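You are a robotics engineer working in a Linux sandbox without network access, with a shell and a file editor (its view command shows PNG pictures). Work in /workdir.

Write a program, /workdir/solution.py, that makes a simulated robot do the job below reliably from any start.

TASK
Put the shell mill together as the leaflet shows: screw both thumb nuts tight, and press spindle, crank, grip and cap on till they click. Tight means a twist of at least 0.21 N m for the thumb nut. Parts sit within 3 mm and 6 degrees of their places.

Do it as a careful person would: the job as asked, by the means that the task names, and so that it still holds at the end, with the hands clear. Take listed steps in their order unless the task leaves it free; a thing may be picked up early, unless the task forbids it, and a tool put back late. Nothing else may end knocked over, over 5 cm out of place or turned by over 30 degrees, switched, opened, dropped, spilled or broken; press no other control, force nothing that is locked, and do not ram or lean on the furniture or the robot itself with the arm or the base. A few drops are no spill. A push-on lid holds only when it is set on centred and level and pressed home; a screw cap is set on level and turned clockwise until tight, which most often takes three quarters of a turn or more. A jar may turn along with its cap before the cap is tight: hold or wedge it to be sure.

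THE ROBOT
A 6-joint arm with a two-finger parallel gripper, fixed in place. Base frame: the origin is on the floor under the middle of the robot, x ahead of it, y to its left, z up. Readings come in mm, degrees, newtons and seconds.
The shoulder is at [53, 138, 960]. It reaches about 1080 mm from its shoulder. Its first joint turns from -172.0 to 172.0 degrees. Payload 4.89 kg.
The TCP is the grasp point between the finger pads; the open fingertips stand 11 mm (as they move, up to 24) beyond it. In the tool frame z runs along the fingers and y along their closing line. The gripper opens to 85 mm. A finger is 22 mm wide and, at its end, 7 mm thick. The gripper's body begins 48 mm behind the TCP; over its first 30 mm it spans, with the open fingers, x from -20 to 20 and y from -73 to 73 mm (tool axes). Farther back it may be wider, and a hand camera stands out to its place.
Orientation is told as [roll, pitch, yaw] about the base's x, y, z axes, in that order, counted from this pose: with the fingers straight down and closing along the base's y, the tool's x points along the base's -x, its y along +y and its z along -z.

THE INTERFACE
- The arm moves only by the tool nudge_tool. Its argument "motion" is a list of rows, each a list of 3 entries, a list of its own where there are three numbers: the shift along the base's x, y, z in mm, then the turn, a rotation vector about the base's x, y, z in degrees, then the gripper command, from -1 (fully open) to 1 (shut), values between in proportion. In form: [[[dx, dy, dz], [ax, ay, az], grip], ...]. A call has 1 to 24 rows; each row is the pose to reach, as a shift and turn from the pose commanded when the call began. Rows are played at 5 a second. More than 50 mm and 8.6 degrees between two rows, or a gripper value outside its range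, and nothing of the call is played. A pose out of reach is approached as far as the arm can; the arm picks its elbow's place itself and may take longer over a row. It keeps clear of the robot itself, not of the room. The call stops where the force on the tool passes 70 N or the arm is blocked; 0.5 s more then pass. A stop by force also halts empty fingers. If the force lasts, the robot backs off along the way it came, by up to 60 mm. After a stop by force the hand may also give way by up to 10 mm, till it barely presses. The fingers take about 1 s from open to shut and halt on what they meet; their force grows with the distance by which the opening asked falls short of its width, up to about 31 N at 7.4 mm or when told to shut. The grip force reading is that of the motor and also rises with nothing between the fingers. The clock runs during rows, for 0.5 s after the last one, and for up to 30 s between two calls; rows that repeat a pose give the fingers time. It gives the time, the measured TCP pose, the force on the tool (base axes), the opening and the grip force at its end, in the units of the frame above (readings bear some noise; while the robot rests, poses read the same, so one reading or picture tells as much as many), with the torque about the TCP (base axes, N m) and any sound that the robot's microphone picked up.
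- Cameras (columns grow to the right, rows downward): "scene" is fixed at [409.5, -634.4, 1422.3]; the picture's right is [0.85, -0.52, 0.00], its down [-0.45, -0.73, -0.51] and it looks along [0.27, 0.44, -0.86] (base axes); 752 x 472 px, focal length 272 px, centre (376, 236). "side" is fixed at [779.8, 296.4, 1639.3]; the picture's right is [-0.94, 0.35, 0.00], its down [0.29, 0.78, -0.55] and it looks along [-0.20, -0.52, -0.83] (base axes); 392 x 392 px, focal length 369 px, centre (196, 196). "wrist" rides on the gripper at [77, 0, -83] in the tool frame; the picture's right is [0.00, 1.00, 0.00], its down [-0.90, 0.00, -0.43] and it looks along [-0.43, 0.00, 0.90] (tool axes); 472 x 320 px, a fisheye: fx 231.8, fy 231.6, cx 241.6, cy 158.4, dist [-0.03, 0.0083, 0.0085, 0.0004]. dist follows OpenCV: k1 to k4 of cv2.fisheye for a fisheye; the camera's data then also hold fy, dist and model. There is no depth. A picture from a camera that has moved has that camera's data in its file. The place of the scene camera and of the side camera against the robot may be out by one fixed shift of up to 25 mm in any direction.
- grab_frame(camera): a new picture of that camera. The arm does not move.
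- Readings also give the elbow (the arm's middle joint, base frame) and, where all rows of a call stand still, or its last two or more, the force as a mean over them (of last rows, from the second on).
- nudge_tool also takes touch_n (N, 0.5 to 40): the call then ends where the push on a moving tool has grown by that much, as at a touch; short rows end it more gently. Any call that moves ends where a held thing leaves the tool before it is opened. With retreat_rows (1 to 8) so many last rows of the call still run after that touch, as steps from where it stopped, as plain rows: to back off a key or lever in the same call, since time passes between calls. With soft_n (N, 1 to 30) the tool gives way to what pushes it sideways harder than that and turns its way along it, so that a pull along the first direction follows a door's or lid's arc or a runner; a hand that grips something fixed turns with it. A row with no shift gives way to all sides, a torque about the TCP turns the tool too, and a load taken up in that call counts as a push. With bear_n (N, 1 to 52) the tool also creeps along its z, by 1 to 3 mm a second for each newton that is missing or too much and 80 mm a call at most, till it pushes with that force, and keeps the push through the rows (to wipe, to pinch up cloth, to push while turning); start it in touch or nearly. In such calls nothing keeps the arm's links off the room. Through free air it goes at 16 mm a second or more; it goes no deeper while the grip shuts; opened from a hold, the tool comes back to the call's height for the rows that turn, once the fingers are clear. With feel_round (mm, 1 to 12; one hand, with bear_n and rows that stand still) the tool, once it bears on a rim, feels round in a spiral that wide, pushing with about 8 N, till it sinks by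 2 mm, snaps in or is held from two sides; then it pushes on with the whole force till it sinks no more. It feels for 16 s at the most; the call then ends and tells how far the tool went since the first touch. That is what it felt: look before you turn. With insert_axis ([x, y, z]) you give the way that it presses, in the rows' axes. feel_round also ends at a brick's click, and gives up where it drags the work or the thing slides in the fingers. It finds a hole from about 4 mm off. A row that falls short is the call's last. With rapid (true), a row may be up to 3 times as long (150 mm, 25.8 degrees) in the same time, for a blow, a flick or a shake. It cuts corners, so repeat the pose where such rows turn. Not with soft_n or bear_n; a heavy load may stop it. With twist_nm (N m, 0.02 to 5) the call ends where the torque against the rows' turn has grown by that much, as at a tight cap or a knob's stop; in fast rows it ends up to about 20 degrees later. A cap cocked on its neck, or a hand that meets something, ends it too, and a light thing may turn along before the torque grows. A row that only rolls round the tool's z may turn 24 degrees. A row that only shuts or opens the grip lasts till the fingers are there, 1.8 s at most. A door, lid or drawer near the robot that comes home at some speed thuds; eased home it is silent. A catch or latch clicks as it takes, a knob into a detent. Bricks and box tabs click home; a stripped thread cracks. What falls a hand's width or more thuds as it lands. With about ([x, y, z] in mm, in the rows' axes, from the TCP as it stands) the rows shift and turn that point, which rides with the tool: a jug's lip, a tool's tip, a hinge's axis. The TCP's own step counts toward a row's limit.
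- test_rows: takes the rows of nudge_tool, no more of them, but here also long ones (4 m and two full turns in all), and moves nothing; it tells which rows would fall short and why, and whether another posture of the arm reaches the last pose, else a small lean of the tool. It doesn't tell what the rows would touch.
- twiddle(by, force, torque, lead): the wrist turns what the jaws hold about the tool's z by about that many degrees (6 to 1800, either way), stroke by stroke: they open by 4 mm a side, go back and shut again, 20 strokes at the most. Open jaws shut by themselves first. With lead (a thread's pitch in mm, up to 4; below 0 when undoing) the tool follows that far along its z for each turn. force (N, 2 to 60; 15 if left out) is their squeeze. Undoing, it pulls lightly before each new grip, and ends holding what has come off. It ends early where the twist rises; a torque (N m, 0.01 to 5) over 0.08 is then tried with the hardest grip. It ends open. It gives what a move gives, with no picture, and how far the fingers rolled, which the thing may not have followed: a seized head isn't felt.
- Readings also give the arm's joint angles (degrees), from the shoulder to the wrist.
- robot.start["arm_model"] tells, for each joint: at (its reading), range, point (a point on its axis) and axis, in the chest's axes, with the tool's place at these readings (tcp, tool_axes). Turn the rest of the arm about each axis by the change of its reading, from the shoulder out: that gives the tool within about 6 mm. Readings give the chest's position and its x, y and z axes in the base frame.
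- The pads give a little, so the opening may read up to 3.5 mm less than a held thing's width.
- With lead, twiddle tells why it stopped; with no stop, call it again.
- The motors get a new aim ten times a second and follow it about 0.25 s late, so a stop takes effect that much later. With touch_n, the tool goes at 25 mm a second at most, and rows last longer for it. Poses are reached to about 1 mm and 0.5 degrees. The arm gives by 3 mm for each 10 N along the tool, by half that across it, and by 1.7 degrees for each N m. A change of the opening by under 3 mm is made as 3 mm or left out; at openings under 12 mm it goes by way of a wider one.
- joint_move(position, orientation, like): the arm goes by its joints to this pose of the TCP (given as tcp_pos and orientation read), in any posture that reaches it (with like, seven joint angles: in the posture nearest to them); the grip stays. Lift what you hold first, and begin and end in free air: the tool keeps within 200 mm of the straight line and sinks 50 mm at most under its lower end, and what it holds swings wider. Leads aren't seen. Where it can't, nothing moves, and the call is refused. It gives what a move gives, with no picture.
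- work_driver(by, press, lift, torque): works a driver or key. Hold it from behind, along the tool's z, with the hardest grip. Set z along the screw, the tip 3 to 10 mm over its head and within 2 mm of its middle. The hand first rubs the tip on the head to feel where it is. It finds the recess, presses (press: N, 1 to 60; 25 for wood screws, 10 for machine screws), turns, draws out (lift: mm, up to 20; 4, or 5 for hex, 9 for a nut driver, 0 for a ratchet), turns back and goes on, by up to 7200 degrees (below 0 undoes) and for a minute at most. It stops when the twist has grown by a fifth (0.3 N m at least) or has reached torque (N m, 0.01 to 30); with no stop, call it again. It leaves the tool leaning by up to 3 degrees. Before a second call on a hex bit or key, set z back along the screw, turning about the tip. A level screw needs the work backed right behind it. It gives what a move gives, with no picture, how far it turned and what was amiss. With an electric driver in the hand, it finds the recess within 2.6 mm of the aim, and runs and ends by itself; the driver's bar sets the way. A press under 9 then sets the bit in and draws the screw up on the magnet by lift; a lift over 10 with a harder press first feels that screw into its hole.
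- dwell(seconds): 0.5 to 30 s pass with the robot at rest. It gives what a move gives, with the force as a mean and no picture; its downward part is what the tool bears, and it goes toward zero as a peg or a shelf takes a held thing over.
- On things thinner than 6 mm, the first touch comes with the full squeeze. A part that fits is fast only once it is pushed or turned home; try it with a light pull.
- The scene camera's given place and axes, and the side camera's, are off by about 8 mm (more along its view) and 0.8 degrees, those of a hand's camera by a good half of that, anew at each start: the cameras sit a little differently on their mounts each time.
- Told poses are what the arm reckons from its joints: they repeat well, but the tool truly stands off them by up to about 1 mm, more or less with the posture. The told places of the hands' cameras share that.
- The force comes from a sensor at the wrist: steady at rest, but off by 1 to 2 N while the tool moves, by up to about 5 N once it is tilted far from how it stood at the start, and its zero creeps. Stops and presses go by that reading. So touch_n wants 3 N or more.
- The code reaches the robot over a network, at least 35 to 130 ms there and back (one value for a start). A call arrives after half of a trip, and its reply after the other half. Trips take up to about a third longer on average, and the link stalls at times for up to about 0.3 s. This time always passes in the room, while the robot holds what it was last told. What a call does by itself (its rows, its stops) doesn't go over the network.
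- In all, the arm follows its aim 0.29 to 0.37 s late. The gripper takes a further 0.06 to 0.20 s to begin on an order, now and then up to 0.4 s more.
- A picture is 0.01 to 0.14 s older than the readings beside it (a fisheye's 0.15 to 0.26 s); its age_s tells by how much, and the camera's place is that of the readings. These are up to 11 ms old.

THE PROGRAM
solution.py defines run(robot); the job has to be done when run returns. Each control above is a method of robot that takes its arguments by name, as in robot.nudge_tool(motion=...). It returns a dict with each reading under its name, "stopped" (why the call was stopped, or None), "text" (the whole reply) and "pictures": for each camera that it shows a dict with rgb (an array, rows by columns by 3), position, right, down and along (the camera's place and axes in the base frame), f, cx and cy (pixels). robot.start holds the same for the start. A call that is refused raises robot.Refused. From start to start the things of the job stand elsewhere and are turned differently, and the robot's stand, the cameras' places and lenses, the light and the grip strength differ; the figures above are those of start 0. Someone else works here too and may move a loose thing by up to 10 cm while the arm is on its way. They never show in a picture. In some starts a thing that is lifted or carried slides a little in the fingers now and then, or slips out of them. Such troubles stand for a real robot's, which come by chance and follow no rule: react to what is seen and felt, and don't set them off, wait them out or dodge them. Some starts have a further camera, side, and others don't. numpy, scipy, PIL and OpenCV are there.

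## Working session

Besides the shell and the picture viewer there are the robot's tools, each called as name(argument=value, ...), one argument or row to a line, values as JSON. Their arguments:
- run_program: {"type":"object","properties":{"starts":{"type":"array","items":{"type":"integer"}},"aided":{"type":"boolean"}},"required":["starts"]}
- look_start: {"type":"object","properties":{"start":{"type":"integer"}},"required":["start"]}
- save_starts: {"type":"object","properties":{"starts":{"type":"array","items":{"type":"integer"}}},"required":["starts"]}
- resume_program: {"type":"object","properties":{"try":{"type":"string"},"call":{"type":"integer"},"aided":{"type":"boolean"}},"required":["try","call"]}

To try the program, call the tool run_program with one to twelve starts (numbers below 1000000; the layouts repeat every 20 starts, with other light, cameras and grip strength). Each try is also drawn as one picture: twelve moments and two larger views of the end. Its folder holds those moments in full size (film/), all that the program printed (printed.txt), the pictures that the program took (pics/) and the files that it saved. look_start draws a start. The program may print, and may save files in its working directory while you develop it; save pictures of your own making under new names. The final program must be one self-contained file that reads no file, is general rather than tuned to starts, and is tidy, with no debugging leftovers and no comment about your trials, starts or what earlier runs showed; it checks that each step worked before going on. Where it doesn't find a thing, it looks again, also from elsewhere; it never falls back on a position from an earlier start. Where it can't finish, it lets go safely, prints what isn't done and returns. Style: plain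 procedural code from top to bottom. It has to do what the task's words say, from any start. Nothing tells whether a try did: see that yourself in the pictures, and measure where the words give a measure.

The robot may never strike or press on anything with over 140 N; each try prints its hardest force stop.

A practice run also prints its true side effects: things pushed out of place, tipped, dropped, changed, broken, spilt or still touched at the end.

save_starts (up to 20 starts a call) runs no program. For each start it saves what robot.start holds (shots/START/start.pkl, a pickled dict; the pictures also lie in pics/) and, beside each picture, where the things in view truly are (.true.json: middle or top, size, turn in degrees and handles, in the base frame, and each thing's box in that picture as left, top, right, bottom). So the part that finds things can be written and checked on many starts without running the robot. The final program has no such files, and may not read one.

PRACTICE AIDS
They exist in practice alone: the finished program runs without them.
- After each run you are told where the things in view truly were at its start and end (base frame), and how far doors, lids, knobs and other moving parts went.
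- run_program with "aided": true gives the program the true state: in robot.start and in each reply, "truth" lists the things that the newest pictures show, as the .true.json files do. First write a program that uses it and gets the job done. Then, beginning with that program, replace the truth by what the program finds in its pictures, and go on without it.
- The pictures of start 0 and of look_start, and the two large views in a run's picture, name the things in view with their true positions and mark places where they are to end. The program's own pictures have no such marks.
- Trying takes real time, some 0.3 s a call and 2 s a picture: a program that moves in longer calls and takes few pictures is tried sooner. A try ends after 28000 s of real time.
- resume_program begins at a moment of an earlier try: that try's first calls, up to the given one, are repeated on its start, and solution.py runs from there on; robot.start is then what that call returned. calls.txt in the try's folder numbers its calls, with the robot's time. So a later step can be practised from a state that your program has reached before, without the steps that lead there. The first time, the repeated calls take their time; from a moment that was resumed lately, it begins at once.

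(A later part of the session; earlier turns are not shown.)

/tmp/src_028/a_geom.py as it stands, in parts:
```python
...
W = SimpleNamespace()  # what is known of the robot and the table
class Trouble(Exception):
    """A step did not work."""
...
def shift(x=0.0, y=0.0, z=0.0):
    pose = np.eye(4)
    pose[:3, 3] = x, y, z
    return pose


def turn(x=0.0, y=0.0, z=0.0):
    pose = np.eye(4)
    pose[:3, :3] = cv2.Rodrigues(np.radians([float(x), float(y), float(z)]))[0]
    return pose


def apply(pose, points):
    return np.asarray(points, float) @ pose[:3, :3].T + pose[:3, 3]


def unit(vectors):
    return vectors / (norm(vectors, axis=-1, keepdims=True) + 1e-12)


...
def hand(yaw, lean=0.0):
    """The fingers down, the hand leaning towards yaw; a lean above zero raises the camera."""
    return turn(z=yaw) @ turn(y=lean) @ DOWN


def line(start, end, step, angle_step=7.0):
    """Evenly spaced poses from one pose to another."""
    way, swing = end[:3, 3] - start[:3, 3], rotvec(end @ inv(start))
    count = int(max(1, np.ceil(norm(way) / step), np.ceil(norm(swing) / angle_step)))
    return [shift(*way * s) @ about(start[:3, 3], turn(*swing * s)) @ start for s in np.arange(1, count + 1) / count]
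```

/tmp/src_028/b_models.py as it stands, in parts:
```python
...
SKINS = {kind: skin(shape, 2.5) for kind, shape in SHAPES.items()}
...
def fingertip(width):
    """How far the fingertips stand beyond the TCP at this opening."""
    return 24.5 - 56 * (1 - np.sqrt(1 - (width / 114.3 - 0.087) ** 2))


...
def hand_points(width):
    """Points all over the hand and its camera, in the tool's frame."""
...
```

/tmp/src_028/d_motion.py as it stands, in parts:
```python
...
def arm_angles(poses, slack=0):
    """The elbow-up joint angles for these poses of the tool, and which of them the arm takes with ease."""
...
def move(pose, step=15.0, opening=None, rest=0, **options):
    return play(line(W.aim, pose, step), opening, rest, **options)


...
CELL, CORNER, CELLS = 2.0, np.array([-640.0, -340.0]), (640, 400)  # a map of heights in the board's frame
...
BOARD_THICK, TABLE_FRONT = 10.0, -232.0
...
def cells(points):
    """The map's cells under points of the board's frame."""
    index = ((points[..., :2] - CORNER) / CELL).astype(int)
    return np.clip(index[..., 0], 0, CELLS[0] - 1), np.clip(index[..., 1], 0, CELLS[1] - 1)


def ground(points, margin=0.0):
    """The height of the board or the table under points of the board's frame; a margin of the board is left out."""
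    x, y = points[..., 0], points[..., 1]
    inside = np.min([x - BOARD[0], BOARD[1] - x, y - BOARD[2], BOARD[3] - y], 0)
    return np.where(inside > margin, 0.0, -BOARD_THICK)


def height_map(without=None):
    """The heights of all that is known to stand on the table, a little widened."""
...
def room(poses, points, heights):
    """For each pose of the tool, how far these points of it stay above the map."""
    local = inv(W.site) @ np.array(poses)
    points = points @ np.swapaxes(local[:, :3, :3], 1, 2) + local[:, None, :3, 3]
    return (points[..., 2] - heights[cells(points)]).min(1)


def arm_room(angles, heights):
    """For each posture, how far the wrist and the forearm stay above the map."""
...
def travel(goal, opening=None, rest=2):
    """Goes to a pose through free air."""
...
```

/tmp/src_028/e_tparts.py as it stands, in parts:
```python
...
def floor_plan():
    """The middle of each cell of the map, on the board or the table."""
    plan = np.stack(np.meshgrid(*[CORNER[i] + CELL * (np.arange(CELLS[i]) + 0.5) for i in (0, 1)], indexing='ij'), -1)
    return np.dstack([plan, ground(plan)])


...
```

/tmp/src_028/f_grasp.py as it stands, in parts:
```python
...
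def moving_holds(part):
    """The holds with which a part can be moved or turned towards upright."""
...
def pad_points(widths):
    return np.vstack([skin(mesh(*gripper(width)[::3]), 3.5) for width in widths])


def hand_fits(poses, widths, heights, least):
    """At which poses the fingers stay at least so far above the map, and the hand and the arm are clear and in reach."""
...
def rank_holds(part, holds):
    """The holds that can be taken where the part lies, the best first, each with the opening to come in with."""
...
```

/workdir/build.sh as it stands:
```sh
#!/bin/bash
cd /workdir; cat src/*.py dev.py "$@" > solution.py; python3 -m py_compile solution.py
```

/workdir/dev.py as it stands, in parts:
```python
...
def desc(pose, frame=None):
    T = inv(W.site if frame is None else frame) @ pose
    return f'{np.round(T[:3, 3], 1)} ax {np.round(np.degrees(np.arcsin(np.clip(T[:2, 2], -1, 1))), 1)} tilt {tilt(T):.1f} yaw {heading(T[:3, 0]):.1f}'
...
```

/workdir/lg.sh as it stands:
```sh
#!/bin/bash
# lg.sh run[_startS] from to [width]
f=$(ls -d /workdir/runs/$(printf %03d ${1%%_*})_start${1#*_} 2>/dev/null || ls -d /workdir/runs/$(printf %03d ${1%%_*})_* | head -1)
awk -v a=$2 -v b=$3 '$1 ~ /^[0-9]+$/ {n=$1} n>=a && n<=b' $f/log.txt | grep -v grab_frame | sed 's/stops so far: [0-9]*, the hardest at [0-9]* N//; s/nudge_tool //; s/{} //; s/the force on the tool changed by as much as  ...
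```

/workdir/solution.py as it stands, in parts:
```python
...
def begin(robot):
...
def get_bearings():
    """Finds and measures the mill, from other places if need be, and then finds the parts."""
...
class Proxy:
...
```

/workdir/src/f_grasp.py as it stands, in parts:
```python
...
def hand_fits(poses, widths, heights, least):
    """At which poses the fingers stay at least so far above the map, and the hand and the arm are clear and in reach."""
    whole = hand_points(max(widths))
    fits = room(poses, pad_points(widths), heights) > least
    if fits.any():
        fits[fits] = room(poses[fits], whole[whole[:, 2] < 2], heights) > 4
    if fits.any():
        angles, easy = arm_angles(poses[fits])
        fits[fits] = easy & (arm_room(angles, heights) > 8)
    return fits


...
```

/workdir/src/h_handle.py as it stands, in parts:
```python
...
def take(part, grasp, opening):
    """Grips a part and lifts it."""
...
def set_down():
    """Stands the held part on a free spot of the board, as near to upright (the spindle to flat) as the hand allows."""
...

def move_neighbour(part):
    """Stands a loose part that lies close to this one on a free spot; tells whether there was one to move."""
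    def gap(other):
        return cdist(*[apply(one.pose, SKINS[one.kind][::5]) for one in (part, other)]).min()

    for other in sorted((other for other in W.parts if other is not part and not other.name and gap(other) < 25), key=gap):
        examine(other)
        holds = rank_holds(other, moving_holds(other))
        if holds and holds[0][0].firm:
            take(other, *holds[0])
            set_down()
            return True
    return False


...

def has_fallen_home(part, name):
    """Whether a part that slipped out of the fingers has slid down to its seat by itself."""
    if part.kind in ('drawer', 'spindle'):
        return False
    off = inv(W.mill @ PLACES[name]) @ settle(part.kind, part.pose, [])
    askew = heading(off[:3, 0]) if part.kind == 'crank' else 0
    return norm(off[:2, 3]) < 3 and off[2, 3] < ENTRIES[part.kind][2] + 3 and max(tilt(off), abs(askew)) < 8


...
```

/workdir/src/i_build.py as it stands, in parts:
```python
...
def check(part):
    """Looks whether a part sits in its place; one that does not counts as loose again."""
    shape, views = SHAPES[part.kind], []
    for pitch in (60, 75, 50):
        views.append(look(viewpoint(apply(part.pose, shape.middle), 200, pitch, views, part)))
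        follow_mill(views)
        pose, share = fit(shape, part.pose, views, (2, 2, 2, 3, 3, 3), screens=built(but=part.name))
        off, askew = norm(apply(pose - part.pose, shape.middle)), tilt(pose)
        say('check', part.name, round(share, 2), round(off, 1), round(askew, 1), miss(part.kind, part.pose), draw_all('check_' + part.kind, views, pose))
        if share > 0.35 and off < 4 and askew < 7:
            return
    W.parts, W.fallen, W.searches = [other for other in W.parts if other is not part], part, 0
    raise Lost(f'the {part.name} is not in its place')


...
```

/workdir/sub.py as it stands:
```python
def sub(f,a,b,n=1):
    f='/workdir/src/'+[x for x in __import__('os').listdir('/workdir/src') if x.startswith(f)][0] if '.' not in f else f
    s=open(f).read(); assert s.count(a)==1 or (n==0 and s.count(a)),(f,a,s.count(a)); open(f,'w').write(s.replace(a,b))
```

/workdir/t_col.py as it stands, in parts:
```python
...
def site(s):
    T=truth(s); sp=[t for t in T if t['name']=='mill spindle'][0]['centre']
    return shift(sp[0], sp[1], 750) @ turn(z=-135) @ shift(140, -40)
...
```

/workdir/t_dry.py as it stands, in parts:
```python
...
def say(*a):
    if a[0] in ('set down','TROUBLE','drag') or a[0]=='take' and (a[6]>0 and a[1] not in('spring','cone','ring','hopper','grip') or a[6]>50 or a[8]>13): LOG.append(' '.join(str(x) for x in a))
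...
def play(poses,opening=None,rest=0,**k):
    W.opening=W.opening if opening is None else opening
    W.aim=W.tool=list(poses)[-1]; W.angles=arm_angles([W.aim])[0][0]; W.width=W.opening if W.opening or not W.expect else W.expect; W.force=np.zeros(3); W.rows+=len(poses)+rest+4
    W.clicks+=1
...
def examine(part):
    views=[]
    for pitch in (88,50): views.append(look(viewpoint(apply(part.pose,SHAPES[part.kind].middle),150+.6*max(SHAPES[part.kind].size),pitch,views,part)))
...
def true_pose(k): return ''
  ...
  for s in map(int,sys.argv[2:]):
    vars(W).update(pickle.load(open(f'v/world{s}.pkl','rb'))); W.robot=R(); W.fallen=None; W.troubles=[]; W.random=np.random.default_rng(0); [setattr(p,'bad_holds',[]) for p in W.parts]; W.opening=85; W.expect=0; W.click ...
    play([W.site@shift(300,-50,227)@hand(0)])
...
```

```bash
cd /workdir && ./lg.sh 28_1 258 361 200 | grep -v "^[0-9]* [0-9]* t " | cut -c1-190
```

```text
 # examine spacer [376.5 8.7 -1.4] ax [-85.8 0.1] tilt 85.8 yaw -118.0 [0.71 0.57] gap -1.2 TRUTH-off [-0.7 0.4 -0.1] tilt 90 
 # take nut [0. 0. 9.4] 30 20 hand tilt 20 43.4 22.4
 # still there 0.71 [ 0.42 -0.94 -0.01]
264 8 {'touch_n': 8} t 559.2 p [359.1 -19. 33.8] F [ 0. -0. 1.] T [-0.09, -0.01, 0.01] w 44.0 0.1 
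265 4 {'touch_n': 6} t 560.8 p [356.5 -20.5 26.1] F [ 0.3 -0.1 0.7] T [-0.05, -0.07, 0.01] w 44.0 0.1 
266 3 {'soft_n': 8} t 562.9 p [357.1 -20. 29.6] F [-0.1 0.7 8.4] T [-0.15, -0.01, 0.01] w 0.0 21.8 
 # TROUBLE Trouble('the nut could not be gripped')
 # examine nut [270.4 -43.4 0. ] ax [ 0. -0.] tilt 0.0 yaw 6.5 [0.78 0.71] gap 0.0 TRUTH-off [-0.8 0. 0.1] tilt 0 
 # take nut [0. 0. 9.4] 45 0 hand tilt 0 43.4 0.2
 # still there 0.79 [-0.08 0.44 0.05]
275 8 {'touch_n': 8} t 580.5 p [270.9 -42.8 34.4] F [ 0.3 0. -0. ] T [0.01, -0.03, 0.02] w 44.0 0.0 
276 4 {'touch_n': 6} t 582.1 p [270.7 -42.7 26.5] F [-0. 0.3 0.3] T [0.01, 0.02, 0.03] w 44.0 0.0 
277 3 {'soft_n': 8} t 584.0 p [270.7 -42.7 26.7] F [-0. 0.3 0.5] T [0.01, -0.01, 0.03] w 27.6 31.8 
 # in hand nut [ 0.8 0.5 -0.9] [0.2 0.8 0. ] 0.76 TRUTH-off [-1.3 0.6 0.1] tilt 1
 # in hand nut [-0.2 0.5 0.3] [0.5 0.7 0. ] 0.78 TRUTH-off [-0.8 0.4 0.1] tilt 1
 # slid 0.7 0 0.76 0.78
 # mill [-0.4 -0.4 0. ] ax [-0. 0.] tilt 0.0 yaw -0.1 False 0.7
282 7 {'touch_n': 6} t 592.9 p [-51.5 -0.2 206.9] F [-0.1 0.4 -0.2] T [-0.01, 0.02, 0.0] w 27.6 31.9 
283 11 {'touch_n': 5} t 595.9 p [-51.5 -0.2 195.2] F [-0.4 -0.1 -0.1] T [0.01, -0.01, 0.02] w 27.6 32.3 
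 # sink False 8.7 [-0.42 -0.5 0.09]
284 5 {'touch_n': 5} t 597.0 p [-51.9 -0.4 194.1] F [-0.2 -0.2 0.7] T [-0.01, -0.01, 0.03] w 27.6 31.3 stopped in row 3: TOUCH
 # sink True 7.6 [-0.11 -0.54 0.87]
285 4 {'touch_n': 5} t 598.3 p [-51.9 -0.5 194.1] F [-0.2 -0.4 0.2] T [-0.06, -0.05, 0.04] w 27.6 31.9 stopped in row 3: TOUCH
 # sink True 7.6 [-0.11 -0.68 0.37]
 # on left nut 7.6
 # mill [-0.6 -0.4 0. ] ax [-0. 0.] tilt 0.0 yaw 0.0 False 0.7
290 9 {'touch_n': 6} t 606.4 p [-52.8 0.4 195.1] F [ 0.2 0.5 -0.1] T [0.04, 0.03, 0.02] w 40.4 0.1 
291 twiddle 0 {'by': 1800, 'force': 25, 'torque': 0.27, 'lead': 1.25} t 671.8 p [-52.2 -1. 190.7] F [-0.1 0.4 0.2] T [0.02, 0.04, 0.01] w 41.6 0.0 fingers rolled: 970.0 | strokes: 6
292 twiddle 0 {'by': 980.0, 'force': 25, 'torque': 0.27, 'lead': 1.25} t 738.5 p [-52.2 -0.1 188.8] F [-0. 0.3 0.1] T [0.0, 0.02, -0.02] w 41.2 0.0 fingers rolled: 900.0 | strokes: 6
293 twiddle 0 {'by': 80.0, 'force': 25, 'torque': 0.27, 'lead': 1.25} t 761.0 p [-52.3 -0.1 189. ] F [ 0.1 0.6 -0.1] T [0.06, 0.03, 0.0] w 41.2 0.0 fingers rolled: 80.0 | strokes: 2
 # screwed left nut 1950.0 None [('nut', [353.7, -21.3, -2.7], 0, 51.0), ('nut', [-53.6, -0.7, 168.3], 0, 1.0)] [('bar', [-1.3, -0.7, 155.3], 0, -135.0)]
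 # mill [-0.6 -0.5 0. ] ax [-0. 0.] tilt 0.0 yaw 0.1 False 0.7
 # check left nut 0.76 0.6 0.3 TRUTH-off [-1. -0.2 0.4] tilt 0 
 # DONE left nut 
 # examine nut [354.4 -21.6 -10. ] ax [ 0. -0.] tilt 0.0 yaw 0.6 [0.76 0.84] gap -0.0 TRUTH-off [-0.8 0.3 0.1] tilt 0 
 # examine spacer [376.8 7.9 -1.1] ax [-86.6 3. ] tilt 88.5 yaw 94.3 [0.66 0.64] gap -1.0 TRUTH-off [-0.9 0.6 0.2] tilt 90 
 # TROUBLE Trouble('the fingers have no room at the nut')
 # examine nut [354.8 -21.6 -10. ] ax [ 0. -0.] tilt 0.0 yaw 7.4 [0.67 0.71] gap -0.0 TRUTH-off [-1.2 0.3 0.1] tilt 0 
 # examine spacer [353.8 9.3 -0.9] ax [87. -3.] tilt 89.6 yaw 78.6 [0.69 0.82] gap -0.9 TRUTH-off [-1.1 0.5 0.2] tilt 90 
 # take nut [0. 0. 9.4] 30 20 hand tilt 20 43.4 18.1
 # still there 0.73 [ 0.72 -0.78 -0.03]
320 8 {'touch_n': 8} t 834.3 p [360.1 -18.3 32.8] F [-0.1 0.6 0.4] T [0.0, 0.04, 0.05] w 43.2 0.1 
321 4 {'touch_n': 6} t 835.8 p [357.3 -20.3 25.3] F [0.1 0.4 0.7] T [0.01, -0.01, 0.02] w 43.2 0.0 
322 3 {'soft_n': 8} t 838.0 p [358.4 -19. 29.6] F [-0.1 0.8 7.6] T [-0.03, 0.02, 0.0] w 0.0 22.1 
 # TROUBLE Trouble('the nut could not be gripped')
 # examine nut [354.2 -22.6 -10.1] ax [ 0. -0.] tilt 0.0 yaw 18.4 [0.82 0.79] gap -0.1 TRUTH-off [-0.5 -0.1 0.2] tilt 0 
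 # examine spacer [377.5 8.1 -1.7] ax [-86.6 3.4] tilt 89.6 yaw 88.7 [0.79 0.8 ] gap -1.6 TRUTH-off [-1.6 0.3 0.9] tilt 90 
 # take nut [0. 0. 9.4] 15 20 hand tilt 20 43.4 18.1
 # still there 0.73 [-0.16 -0.32 -0.02]
335 8 {'touch_n': 8} t 870.1 p [359.1 -19.2 32.7] F [0.1 0.3 0.9] T [-0.03, 0.0, 0.02] w 43.2 0.1 
336 4 {'touch_n': 6} t 871.7 p [356.8 -20.3 25. ] F [-0.1 0.4 0.5] T [-0.02, 0.04, 0.03] w 43.2 0.1 
337 3 {'soft_n': 8} t 873.9 p [357.9 -19.4 29.5] F [2. 3.2 7.3] T [-0.11, -0.02, 0.02] w 0.0 22.1 
 # TROUBLE Trouble('the nut could not be gripped')
 # examine nut [353.1 -23.9 -10.1] ax [ 0. -0.] tilt 0.0 yaw 46.4 [0.81 0.78] gap -0.1 TRUTH-off [-0.2 0.5 0.2] tilt 0 
 # examine spacer [353.7 9.4 -2. ] ax [87. -2.] tilt 87.8 yaw -2.6 [0.65 0.65] gap -2.0 TRUTH-off [-1.1 0.1 0.9] tilt 90 
 # take nut [0. 0. 9.4] 345 20 hand tilt 20 43.4 18.1
 # still there 0.72 [ 0.46 -0.51 -0.02]
350 8 {'touch_n': 8} t 909.9 p [357.4 -20.9 32.5] F [0.1 0.4 0.7] T [-0.02, -0.01, 0.01] w 44.0 0.1 
351 4 {'touch_n': 6} t 911.4 p [356.1 -22.5 25. ] F [-0. 0.3 0.7] T [-0.04, 0.02, 0.01] w 44.0 0.1 
352 3 {'soft_n': 8} t 913.4 p [355.9 -22.3 25.4] F [ 0.9 -0.1 1.9] T [-0.06, 0.0, 0.0] w 27.2 31.8 
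 # in hand nut [ 0.5 1. -0.2] [0.2 2.9 0. ] 0.67 TRUTH-off [-0.2 0.5 0.2] tilt 1
 # set down nut [273. -3. 0.] ax [0. 0.] tilt 0.0 yaw 60.0 hand tilt 20
 # TROUBLE Trouble('stopped in row 4: the held thing left the tool; the commanded pose is now the measured one')
 # FAILED Traceback (most recent call last):
 File "solution.py", line 1752, in run
 build(steps)
 ~~~~~^^^^^^^
 File "solution.py", line 1725, in build
 recover(W.troubles[-1])
 ~~~~~~~^^^^^^^^^^^^^^^^
 File "solution.py", line 1673, in recover
 if not (W.fallen and W.searches % 2 and find_fallen(W.fallen)):
 ~~~~~~~~~~~^^^^^^^^^^
 File "solution.py", line 1251, in find_fallen
 say('fallen odds', kind, odds.sum(), keep_views('fallen', part, views))
 ~~~~~~~~~~^^^^^^^^^^^^^^^^^^^^^^^
 File "solution.py", line 1816, in keep_views
 pickle.dump(dict(W={k: v for k, v in vars(W).items() if k not in ('robot', 'before', 'reply')}, part=part, before=slim(W.before), views=slim(views), truth=W.robot.truth), open(f'k{W.robot.n
 ~~~~~~~~~~~^^^^^^^^^^^^^^^^^^^^^^^^^^^^^^^^^^^^^^^^^^^^^^^^^^^^^^^^^^^^^^^^^^^^^^^^^^^^^^^^^^^^^^^^^^^^^^^^^^^^^^^^^^^^^^^^^^^^^^^^^^^^^^^^^^^^^^^^^^^^^^^^^^^^^^^^^^^^^^^^^^^^^^^^^^^^^^^^^^
_pickle.PicklingError: Can't pickle <class '<run_path>.Trouble'>: import of module '<run_path>' failed

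361 7 {'touch_n': 10} t 929.5 p [ -2.2 34.3 335.5] F [-0.4 0.6 0.6] T [-0.02, 0.05, 0.01] w 85.2 0.1 
```

```bash
cd /workdir && cat runs/02[5-8]_*/log.txt | grep "# check" | python3 -c "
import sys,re,collections,numpy as np
D=collections.defaultdict(list)
for l in sys.stdin:
    m=re.match(r'\s*# check ([a-z ]+) ([\d.]+) ([\d.]+) ([\d.]+)',l); D[m[1]].append([float(x) for x in m.groups()[1:]])
for k,v in D.items():
    v=np.array(v); print(k.ljust(10),len(v),'share',np.sort(v[:,0])[:4],'off',np.median(v[:,1]),np.sort(v[:,1])[-5:],'tilt',np.median(v[:,2]),np.sort(v[:,2])[-5:])
"; python3 mont.py runs/028_start1/d075_check_drawer.jpg runs/028_start18/d059_check_drawer.jpg runs/028_start61/d159_check_cone.jpg runs/028_start62/d153_check_cone.jpg 2>&1 | tail -1; cat mont.py
```

```text
drawer     36 share [0.6  0.6  0.61 0.61] off 2.0 [2.7 3.  3.  3.  3. ] tilt 1.1 [1.7 1.8 1.8 2.  2.1]
spindle    36 share [0.5  0.53 0.59 0.6 ] off 1.0 [1.3 1.3 1.4 1.5 1.7] tilt 0.9 [1.4 1.4 1.5 1.5 1.6]
spring     34 share [0.51 0.54 0.56 0.57] off 0.6499999999999999 [1.  1.  1.  1.2 1.4] tilt 0.7 [1.1 1.1 1.1 1.2 2.1]
cone       35 share [0.49 0.5  0.5  0.51] off 1.1 [2.  2.1 2.1 2.3 2.4] tilt 2.1 [5.4 6.  7.4 7.8 7.9]
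ring       31 share [0.69 0.73 0.76 0.78] off 0.8 [1.3 1.3 1.3 1.5 1.8] tilt 0.4 [0.9 0.9 1.  1.1 1.4]
hopper     26 share [0.74 0.75 0.76 0.76] off 1.0 [1.3 1.5 1.6 1.7 1.8] tilt 0.3 [0.4 0.5 0.6 0.6 1.7]
bar        25 share [0.58 0.64 0.66 0.67] off 1.3 [1.7 1.8 2.  2.2 2.6] tilt 0.7 [1.  1.  1.1 1.4 1.7]
left nut   24 share [0.71 0.73 0.75 0.76] off 0.6 [0.9 1.  1.  1.3 1.4] tilt 0.9 [1.6 1.6 1.8 1.8 2.6]
right nut  18 share [0.59 0.63 0.66 0.66] off 1.15 [1.6 1.6 1.6 1.8 2. ] tilt 1.4 [1.6 1.6 1.8 1.8 1.8]
spacer     22 share [0.73 0.75 0.77 0.78] off 0.6 [0.9 1.  1.1 1.2 1.3] tilt 0.8 [1.9 2.1 2.4 2.7 2.9]
crank      20 share [0.54 0.59 0.6  0.61] off 1.55 [1.9 1.9 2.  2.2 2.4] tilt 0.95 [1.2 1.2 1.3 1.5 1.8]
grip       19 share [0.52 0.59 0.61 0.61] off 1.9 [2.6 2.8 2.8 2.9 3. ] tilt 2.3 [4.8 5.  5.3 5.6 5.7]
cap        19 share [0.77 0.8  0.81 0.82] off 1.3 [1.6 1.6 1.7 1.8 2. ] tilt 1.2 [1.3 1.4 1.5 1.5 1.5]
import cv2,numpy as np,sys
def mont(files,cols,crop=None,k=2,out='/workdir/v/a.png',rot=False,gamma=1.0):
    t=[]
    for f in files:
        im=cv2.imread(f) if isinstance(f,str) else f
        if crop: im=im[crop[1]:crop[3],crop[0]:crop[2]]
        im=cv2.resize(im,None,fx=k,fy=k,interpolation=cv2.INTER_CUBIC)
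        if gamma!=1: im=(255*(im/255.)**gamma).astype(np.uint8)
        if rot: im=im[::-1,::-1].copy()
        if isinstance(f,str): cv2.putText(im,f.split('/')[-1][:-4],(3,14),0,.5,(0,255,255),1)
        t.append(im)
    while len(t)%cols: t.append(t[0]*0)
    cv2.imwrite(out,np.vstack([np.hstack(t[i:i+cols]) for i in range(0,len(t),cols)]))
```

```bash
cd /workdir && cat > /tmp/p2.py <<'EOF'
from sub import sub
sub('i_','if share > 0.35 and off < 4 and askew < 7:','if share > 0.35 and off < 4.5 and askew < (7 if max(shape.size) > 45 else 14):')
sub('f_','''    """At which poses the fingers stay at least so far above the map, and the hand and the arm are clear and in reach."""
    whole = hand_points(max(widths))
    fits = room(poses, pad_points(widths), heights) > least
    if fits.any():
        fits[fits] = room(poses[fits], whole[whole[:, 2] < 2], heights) > 4
    if fits.any():
        angles, easy = arm_angles(poses[fits])
        fits[fits] = easy & (arm_room(angles, heights) > 8)
    return fits
''','''    """At which poses the fingers stay at least so far above the map, and the hand and the arm are clear and in reach,
    there and a little way back along the fingers."""
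    whole = hand_points(max(widths))
    fits = room(poses, pad_points(widths), heights) > least
    for back in (shift(), shift(z=-45)):
        if fits.any():
            fits[fits] = room(poses[fits] @ back, whole[whole[:, 2] < 2], heights) > 4
        if fits.any():
            angles, easy = arm_angles(poses[fits] @ back)
            fits[fits] = easy & (arm_room(angles, heights) > 8)
    return fits
''')
s=open('src/h_handle.py').read()
a=s.index('def move_neighbour(part):'); b=s.index('def has_fallen_home')
s=s[:a]+'''def push(part):
    """Pushes a hemmed-in part with the shut fingers to where it stands free; tells whether there was a way."""
    heights, points = height_map(without=part), apply(inv(W.site) @ part.pose, SKINS[part.kind])
    middle, level, top = points.mean(0), ground(points.mean(0)), points[:, 2].max()
    even = (heights == level) & (floor_plan()[..., 1] > TABLE_FRONT + 15)
    space, ways = CELL * cv2.distanceTransform(even.astype(np.uint8), cv2.DIST_L2, 5), []
    for length, yaw in product((16, 26, 36, 46), range(0, 360, 15)):
        along = apply(turn(z=yaw), (1, 0, 0))
        spare = space[cells(points + np.linspace(0, length, 6)[:, None, None] * along)]
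        if spare[0].min() < 12 and spare[-1].min() > 14 and np.diff(np.sum(spare == 0, 1)).max() <= 0:
            x, y, _ = middle + along * (np.min((points - middle) @ along) - 15)
            ways += [(length + 3 * tip, W.site @ shift(x, y, tip + fingertip(0)) @ hand(yaw + side), W.site[:3, :3] @ along * (length + 4))
                     for tip in np.arange(level + 1.2, min(top - 2.5, level + 14), 2) for side in (0, 180)]
    for _, start, way in sorted(ways, key=lambda one: one[0]):
        path = np.array([shift(*way * share) @ start for share in (0, 0.5, 1)])
        if hand_fits(path, [0], heights, 0.9).all():
            say('push', part.kind, way @ W.site[:3, :3], desc(start), true_pose(part.kind))
            travel(shift(z=45) @ start, 0)
            if move(shift(z=6) @ start, 5, touch_n=5) or move(start, 1.5, rest=1, touch_n=4):
                move(shift(z=1) @ W.aim, rest=1)
            before = W.tool
            move(shift(*way) @ W.aim, 3, rest=1, touch_n=10)
            part.pose = shift(*(W.tool - before)[:3, 3] - 4 * unit(way)) @ part.pose
            play([shift(*-3 * unit(way)) @ W.aim, *line(W.aim, shift(z=45) @ W.aim, 8)[1:]], rest=1)
            return True
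    return False


def make_room(part):
    """Moves a hemmed-in part or one that lies close to it; tells whether there was a way to."""
    def gap(other):
        return cdist(*[apply(one.pose, SKINS[one.kind][::5]) for one in (part, other)]).min()

    near = sorted((other for other in W.parts if other is not part and not other.name and gap(other) < 25), key=gap)
    for other in near:
        examine(other)
        holds = rank_holds(other, moving_holds(other))
        if holds and holds[0][0].firm:
            take(other, *holds[0])
            set_down()
            return True
    return any(push(one) for one in [part, *near])


def move_aside(part):
    """Takes a part from where it lies and stands it on a free spot, or else makes room for the fingers round it."""
    holds = rank_holds(part, moving_holds(part))
    if not (holds and holds[0][0].firm) and make_room(part):
        return
    if not holds:
        raise Trouble(f'the fingers have no room at the {part.kind}')
    take(part, *holds[0])
    set_down()


'''+s[b:]
open('src/h_handle.py','w').write(s)
EOF
PYTHONPATH=. python3 /tmp/p2.py; sed -i "s/'drag')/'push')/; s/W.troubles=\[\];/W.troubles=[]; W.searches=0;/" t_dry.py; cat exp_drag.py; ./both.sh t_dry.py v | cut -c1-170
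```

```text
def run(robot):
    global ANY_LEAN
    begin(Proxy(robot)); get_bearings()
    for i, part in enumerate([p for p in W.parts if p.kind in BANDS and p.kind != 'spindle']):
        try:
            ANY_LEAN = [(0,), (35,), (-20,), (48,)][i % 4]
            examine(part); before = desc(part.pose)
            ok = drag(part); say('dragged', part.kind, ok, before, '->', desc(part.pose)); examine(part)
        except Trouble as t: say('TROUBLE', t)
0 26s rows 3182
 set down cone [-159. -99. 0.] ax [-0. -0.] tilt 0.0 yaw -0.0 hand tilt 0
 take bar [30. 0. 10.] 0 0 hand tilt 15 38 0.5
 take crank [46. 0. 4.5] 0 90 hand tilt 1 25 0.0
 set down crank [ 196.1 -124.6 8.1] ax [35.4 19.5] tilt 42.0 yaw 120.0 hand tilt 48
1 33s rows 3394
 set down cap [-159. -67. 0.] ax [0. 0.] tilt 0.0 yaw 30.0 hand tilt 0
 take drawer [ 0. -40. 50.] 0 0 hand tilt 5 24 0
 take nut [0. 0. 9.4] 60 20 hand tilt 13 43.4 11.6
 set down nut [257. -19. 0.] ax [0. 0.] tilt 0.0 yaw 0.0 hand tilt 20
 take spacer [ 0. 0. 11.5] 180 80 hand tilt 12 36 12.5
 set down spacer [195.6 -65.5 2.6] ax [-13. -7.4] tilt 15.0 yaw -150.0 hand tilt 65
 take crank [46. 0. 4.5] 0 90 hand tilt 7 25 0.0
 set down crank [199.4 -54.1 8.1] ax [ 19.5 -35.4] tilt 42.0 yaw 30.0 hand tilt 48
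 take grip [ 0. 0. 29.] 0 20 hand tilt 60 45.6 3.0
2 24s rows 3140
 set down ring [-175. -83. 0.] ax [ 0. -0.] tilt 0.0 yaw -0.0 hand tilt 0
 take ring [ 0. 0. 11.] 90 36 hand tilt 36 64 16.2
 take crank [46. 0. 4.5] 0 90 hand tilt 2 25 0.0
 set down crank [ 196.1 -124.6 8.1] ax [35.4 19.5] tilt 42.0 yaw 120.0 hand tilt 48
3 29s rows 3311
 take drawer [ 0. -40. 50.] 180 0 hand tilt 7 24 0
 take nut [0. 0. 9.4] 180 20 hand tilt 20 43.4 2.6
 take nut [0. 0. 9.4] 165 65 hand tilt 7 43.4 10.7
 set down nut [209. -51. -0.] ax [0. 0.] tilt 0.0 yaw -120.0 hand tilt 65
 take spacer [ 0. 0. 11.5] 0 35 hand tilt 54 36 13.8
 take crank [46. 0. 4.5] 0 90 hand tilt 1 25 0.0
 set down crank [199.4 -86.1 8.1] ax [ 19.5 -35.4] tilt 42.0 yaw 30.0 hand tilt 48
 set down grip [ 163.5 -110.6 2.9] ax [ -7.4 -13. ] tilt 15.0 yaw -120.0 hand tilt 65
4 30s rows 3312
 set down cone [-143. -131. 0.] ax [ 0. -0.] tilt 0.0 yaw -120.0 hand tilt 20
 set down spring [-191. -83. 0.] ax [-0. 0.] tilt 0.0 yaw 30.0 hand tilt 0
 take drawer [ 0. -40. 50.] 180 0 hand tilt 6 24 0
 take crank [46. 0. 4.5] 180 90 hand tilt 2 25 0.0
 set down crank [250.6 0.1 8.1] ax [-19.5 35.4] tilt 42.0 yaw -150.0 hand tilt 48
 take grip [ 0. 0. 29.] 0 20 hand tilt 52 45.6 3.0
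5 30s rows 3121
 set down cone [-143. -131. 0.] ax [0. 0.] tilt 0.0 yaw 0.0 hand tilt 0
 take drawer [ 0. -40. 50.] 180 0 hand tilt 9 24 0
 set down spring [-223. -131. 0.] ax [0. 0.] tilt 0.0 yaw 0.0 hand tilt 0
 take nut [0. 0. 9.4] 345 20 hand tilt 34 43.4 5.9
 take grip [ 0. 0. 29.] 345 0 hand tilt 58 45.6 0.0
6 25s rows 3129
 set down cone [-239. 29. 0.] ax [0. 0.] tilt 0.0 yaw -0.0 hand tilt 0
 take crank [46. 0. 4.5] 0 90 hand tilt 20 25 0.0
 set down crank [ 268.8 -128.6 8.1] ax [42. -0.] tilt 42.0 yaw 90.0 hand tilt 48
7 21s rows 3221
 take bar [-48. 0. 5.] 0 0 hand tilt 20 38 8.5
 set down bar [-175. -67. 0.] ax [ 0. -0.] tilt 0.0 yaw 120.0 hand tilt 0
 take crank [46. 0. 4.5] 180 90 hand tilt 2 25 0.0
 set down crank [234.6 0.1 8.1] ax [-19.5 35.4] tilt 42.0 yaw -150.0 hand tilt 48
 take grip [ 0. 0. 29.] 15 0 hand tilt 56 45.6 0.2
8 30s rows 3352
 set down ring [-159. -115. 0.] ax [-0. 0.] tilt 0.0 yaw 0.0 hand tilt 0
 take spacer [ 0. 0. 11.5] 15 20 hand tilt 20 36 5.6
 take crank [46. 0. 4.5] 0 90 hand tilt 5 25 0.0
 set down crank [ 268.8 -128.6 8.1] ax [42. -0.] tilt 42.0 yaw 90.0 hand tilt 48
 set down grip [ 257. -115. 0.] ax [0. 0.] tilt 0.0 yaw -150.0 hand tilt 65
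9 14s rows 2875
 take bar [30. 0. 10.] 0 0 hand tilt 14 38 0.5
 take nut [0. 0. 9.4] 165 20 hand tilt 20 43.4 3.2
 take spacer [ 0. 0. 11.5] 0 35 hand tilt 53 36 16.2
10 27s rows 3142
 set down cap [-143. -131. -0.] ax [0. 0.] tilt 0.0 yaw 0.0 hand tilt 0
 take drawer [ 0. -40. 50.] 0 0 hand tilt 6 24 0
 take ring [ 0. 0. 11.] 105 36 hand tilt 36 64 16.2
 take spacer [ 0. 0. 11.5] 15 48 hand tilt 43 36 17.9
 take crank [46. 0. 4.5] 0 90 hand tilt 6 25 0.0
 set down crank [ 268.8 -128.6 8.1] ax [42. -0.] tilt 42.0 yaw 90.0 hand tilt 48
 take grip [ 0. 0. 29.] 15 20 hand tilt 56 45.6 3.9
11 17s rows 2959
 set down cone [-159. -99. 0.] ax [0. 0.] tilt 0.0 yaw -0.0 hand tilt 0
 take drawer [ 0. -40. 50.] 0 0 hand tilt 7 24 0
 take grip [ 0. 0. 29.] 15 20 hand tilt 58 45.6 3.0
12 18s rows 2847

13 27s rows 3171
 take spacer [ 0. 0. 11.5] 0 20 hand tilt 20 36 5.6
 take crank [32. 0. 4.5] 180 90 hand tilt 22 25 10.5
 set down crank [203.9 -45.9 9. ] ax [-40.1 21.8] tilt 48.0 yaw -120.0 hand tilt 46
 set down grip [ 257. -115. 0.] ax [-0. -0.] tilt 0.0 yaw -150.0 hand tilt 65
14 18s rows 3066
 take drawer [ 0. -40. 50.] 180 0 hand tilt 6 24 0
 take nut [0. 0. 9.4] 15 0 hand tilt 54 43.4 3.2
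 take crank [46. 0. 4.5] 0 90 hand tilt 3 25 0.0
 set down crank [ 268.8 -128.6 8.1] ax [42. -0.] tilt 42.0 yaw 90.0 hand tilt 48
15 20s rows 2991
 set down spring [-159. -115. -0.] ax [-0. -0.] tilt 0.0 yaw -0.0 hand tilt 0
 take drawer [ 0. -40. 50.] 180 0 hand tilt 11 24 0
 take nut [0. 0. 9.4] 345 20 hand tilt 31 43.4 4.3
16 20s rows 3170
 set down spring [-258.7 15.1 5.7] ax [ 37.8 -20.7] tilt 45.0 yaw -30.0 hand tilt 20
 take crank [46. 0. 4.5] 0 90 hand tilt 1 25 0.0
 set down crank [199.4 -70.1 8.1] ax [ 19.5 -35.4] tilt 42.0 yaw 30.0 hand tilt 48
 take grip [ 0. 0. 29.] 345 20 hand tilt 54 45.6 3.4
17 34s rows 3307
 set down ring [-159. -115. 0.] ax [-0. 0.] tilt 0.0 yaw -0.0 hand tilt 0
 take nut [0. 0. 9.4] 165 35 hand tilt 15 43.4 5.9
 take spacer [ 0. 0. 11.5] 345 48 hand tilt 41 36 16.4
 take crank [46. 0. 4.5] 0 90 hand tilt 8 25 0.0
 set down crank [ 268.8 -128.6 8.1] ax [42. -0.] tilt 42.0 yaw 90.0 hand tilt 48
 take cap [0. 0. 7.] 180 80 hand tilt 14 35.6 11.3
 set down cap [-195.1 -83. 5. ] ax [30. -0.] tilt 30.0 yaw -0.0 hand tilt 50
18 29s rows 3344
 take nut [0. 0. 9.4] 345 35 hand tilt 20 43.4 7.4
 take nut [0. 0. 9.4] 180 65 hand tilt 24 43.4 9.8
 set down nut [258.3 -16.7 2. ] ax [ -8.9 -15.5] tilt 18.0 yaw -120.0 hand tilt 47
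 take crank [46. 0. 4.5] 180 90 hand tilt 4 25 0.0
 set down crank [219.5 2.3 8.1] ax [-35.4 19.5] tilt 42.0 yaw -120.0 hand tilt 48
 set down grip [241. -51. 0.] ax [-0. -0.] tilt 0.0 yaw -120.0 hand tilt 65
19 18s rows 3036
 take crank [46. 0. 4.5] 0 90 hand tilt 2 25 0.0
 set down crank [199.4 -86.1 8.1] ax [ 19.5 -35.4] tilt 42.0 yaw 30.0 hand tilt 48
```

```bash
cd /workdir && cat > exp_push.py <<'EOF'
def run(robot):
    begin(Proxy(robot)); get_bearings()
    for i, part in enumerate(sorted([p for p in W.parts if not p.name and p.kind not in ('spindle', 'drawer')], key=lambda p: (p.kind != 'nut', p.pose[2, 3]))):
        try:
            examine(part); before = desc(part.pose); t0 = time.time()
            ok = push(part); say('pushed', part.kind, ok, before, '->', desc(part.pose), round(time.time() - t0))
            if ok: examine(part)
        except Trouble as t: say('TROUBLE', t)
EOF
./build.sh exp_push.py; sed -i 's/if spare\[0\].min() < 12 and spare/if spare/' solution.py
```

```text
(no output)
```

run_program(
  starts=[1,17],
  aided=true,
)

```text
start 1: the program ran to its end; ended at 378 s after 170 calls; force stops 0; side effects: none; picture: runs/029_start1/film.png
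truly, at the start (base frame, mm): mill drawer middle [661.0, -111.0, 772.0], turned -23.0 degrees; coil spring middle [378.0, -187.0, 756.0], turned 75.0 degrees; cone burr middle [438.0, -174.0, 764.0], turned -63.0 degrees; ring burr middle [496.0, -55.0, 761.0], turned -95.0 degrees; red hopper middle [298.0, -576.0, 773.0], turned 70.0 degrees; bridge bar middle [240.0, -474.0, 755.0], turned -135.0 degrees; blue spacer middle [158.0, -661.0, 749.0], turned 132.0 degrees; mill spindle middle [537.0, -325.0, 821.0], turned -135.0 degrees; thumb nut middle [144.0, -634.0, 747.0], turned 51.0 degrees; thumb nut middle [188.0, -557.0, 757.0], turned -152.0 degrees; crank arm middle [156.0, -373.0, 756.0], turned -86.0 degrees; crank grip middle [110.0, -568.0, 764.0], turned 140.0 degrees; spindle cap middle [360.0, -282.0, 758.0], turned 74.0 degrees; mill box middle [410.0, -396.0, 839.0], turned -135.0 degrees; shell mill leaflet middle [607.0, -591.0, 873.0], turned -138.0 degrees; white board middle [375.0, -361.0, 759.0], turned -135.0 degrees
truly, at the end (base frame, mm): mill drawer middle [661.0, -111.0, 772.0], turned -23.0 degrees; coil spring middle [370.0, -201.0, 756.0], turned 78.0 degrees; cone burr middle [427.0, -185.0, 764.0], turned -60.0 degrees; ring burr middle [515.0, -74.0, 761.0], turned -101.0 degrees; red hopper middle [293.0, -560.0, 773.0], turned 71.0 degrees; bridge bar middle [240.0, -474.0, 755.0], turned -135.0 degrees; blue spacer middle [147.0, -672.0, 749.0], turned 135.0 degrees; mill spindle middle [537.0, -325.0, 821.0], turned -135.0 degrees; thumb nut middle [118.0, -633.0, 747.0], turned 45.0 degrees; thumb nut middle [177.0, -569.0, 757.0], turned -150.0 degrees; crank arm middle [156.0, -373.0, 756.0], turned -86.0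 degrees; crank grip middle [118.0, -555.0, 764.0], turned 67.0 degrees; spindle cap middle [349.0, -294.0, 758.0], turned 72.0 degrees; straining cloth middle [154.0, -863.0, 760.0], its own corners [[171.0, -800.0, 741.0], [89.0, -860.0, 741.0], [114.0, -935.0, 741.0], [264.0, -837.0, 741.0]], 29% lying open; white board middle [375.0, -361.0, 759.0], turned -135.0 degrees; mill box middle [410.0, -396.0, 839.0], turned -135.0 degrees

start 17: the program ran to its end; ended at 357 s after 148 calls; force stops 0; side effects: none; picture: runs/029_start17/film.png
truly, at the start (base frame, mm): mill drawer middle [781.0, -25.0, 775.0], turned -56.0 degrees; coil spring middle [856.0, -96.0, 756.0], turned -167.0 degrees; cone burr middle [560.0, -133.0, 764.0], turned -105.0 degrees; ring burr middle [542.0, -216.0, 761.0], turned -23.0 degrees; red hopper middle [530.0, -453.0, 773.0], turned -135.0 degrees; bridge bar middle [427.0, -546.0, 755.0], turned -57.0 degrees; blue spacer middle [386.0, -599.0, 749.0], turned -46.0 degrees; mill spindle middle [750.0, -255.0, 821.0], turned -135.0 degrees; thumb nut middle [499.0, -537.0, 757.0], turned -179.0 degrees; thumb nut middle [329.0, -339.0, 752.0], turned -64.0 degrees; crank arm middle [256.0, -446.0, 756.0], turned -98.0 degrees; crank grip middle [322.0, -534.0, 754.0], turned -165.0 degrees; spindle cap middle [920.0, -231.0, 750.0], turned -113.0 degrees; mill box middle [622.0, -325.0, 839.0], turned -135.0 degrees; white board middle [587.0, -290.0, 759.0], turned -135.0 degrees
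truly, at the end (base frame, mm): mill drawer middle [781.0, -25.0, 775.0], turned -56.0 degrees; coil spring middle [844.0, -108.0, 756.0], turned -160.0 degrees; cone burr middle [561.0, -159.0, 764.0], turned -105.0 degrees; ring burr middle [529.0, -229.0, 761.0], turned -24.0 degrees; red hopper middle [479.0, -402.0, 773.0], turned -129.0 degrees; bridge bar middle [427.0, -546.0, 755.0], turned -57.0 degrees; blue spacer middle [398.0, -619.0, 749.0], turned -60.0 degrees; mill spindle middle [750.0, -255.0, 821.0], turned -135.0 degrees; thumb nut middle [511.0, -526.0, 757.0], turned -180.0 degrees; thumb nut middle [329.0, -339.0, 752.0], turned -64.0 degrees; crank arm middle [255.0, -446.0, 756.0], turned -98.0 degrees; crank grip middle [310.0, -542.0, 754.0], turned -159.0 degrees; spindle cap middle [920.0, -231.0, 750.0], turned -113.0 degrees; straining cloth middle [367.0, -793.0, 760.0], its own corners [[383.0, -729.0, 741.0], [301.0, -789.0, 741.0], [327.0, -864.0, 741.0], [476.0, -766.0, 741.0]], 29% lying open; white board middle [587.0, -290.0, 759.0], turned -135.0 degrees; mill box middle [622.0, -325.0, 839.0], turned -135.0 degrees
```

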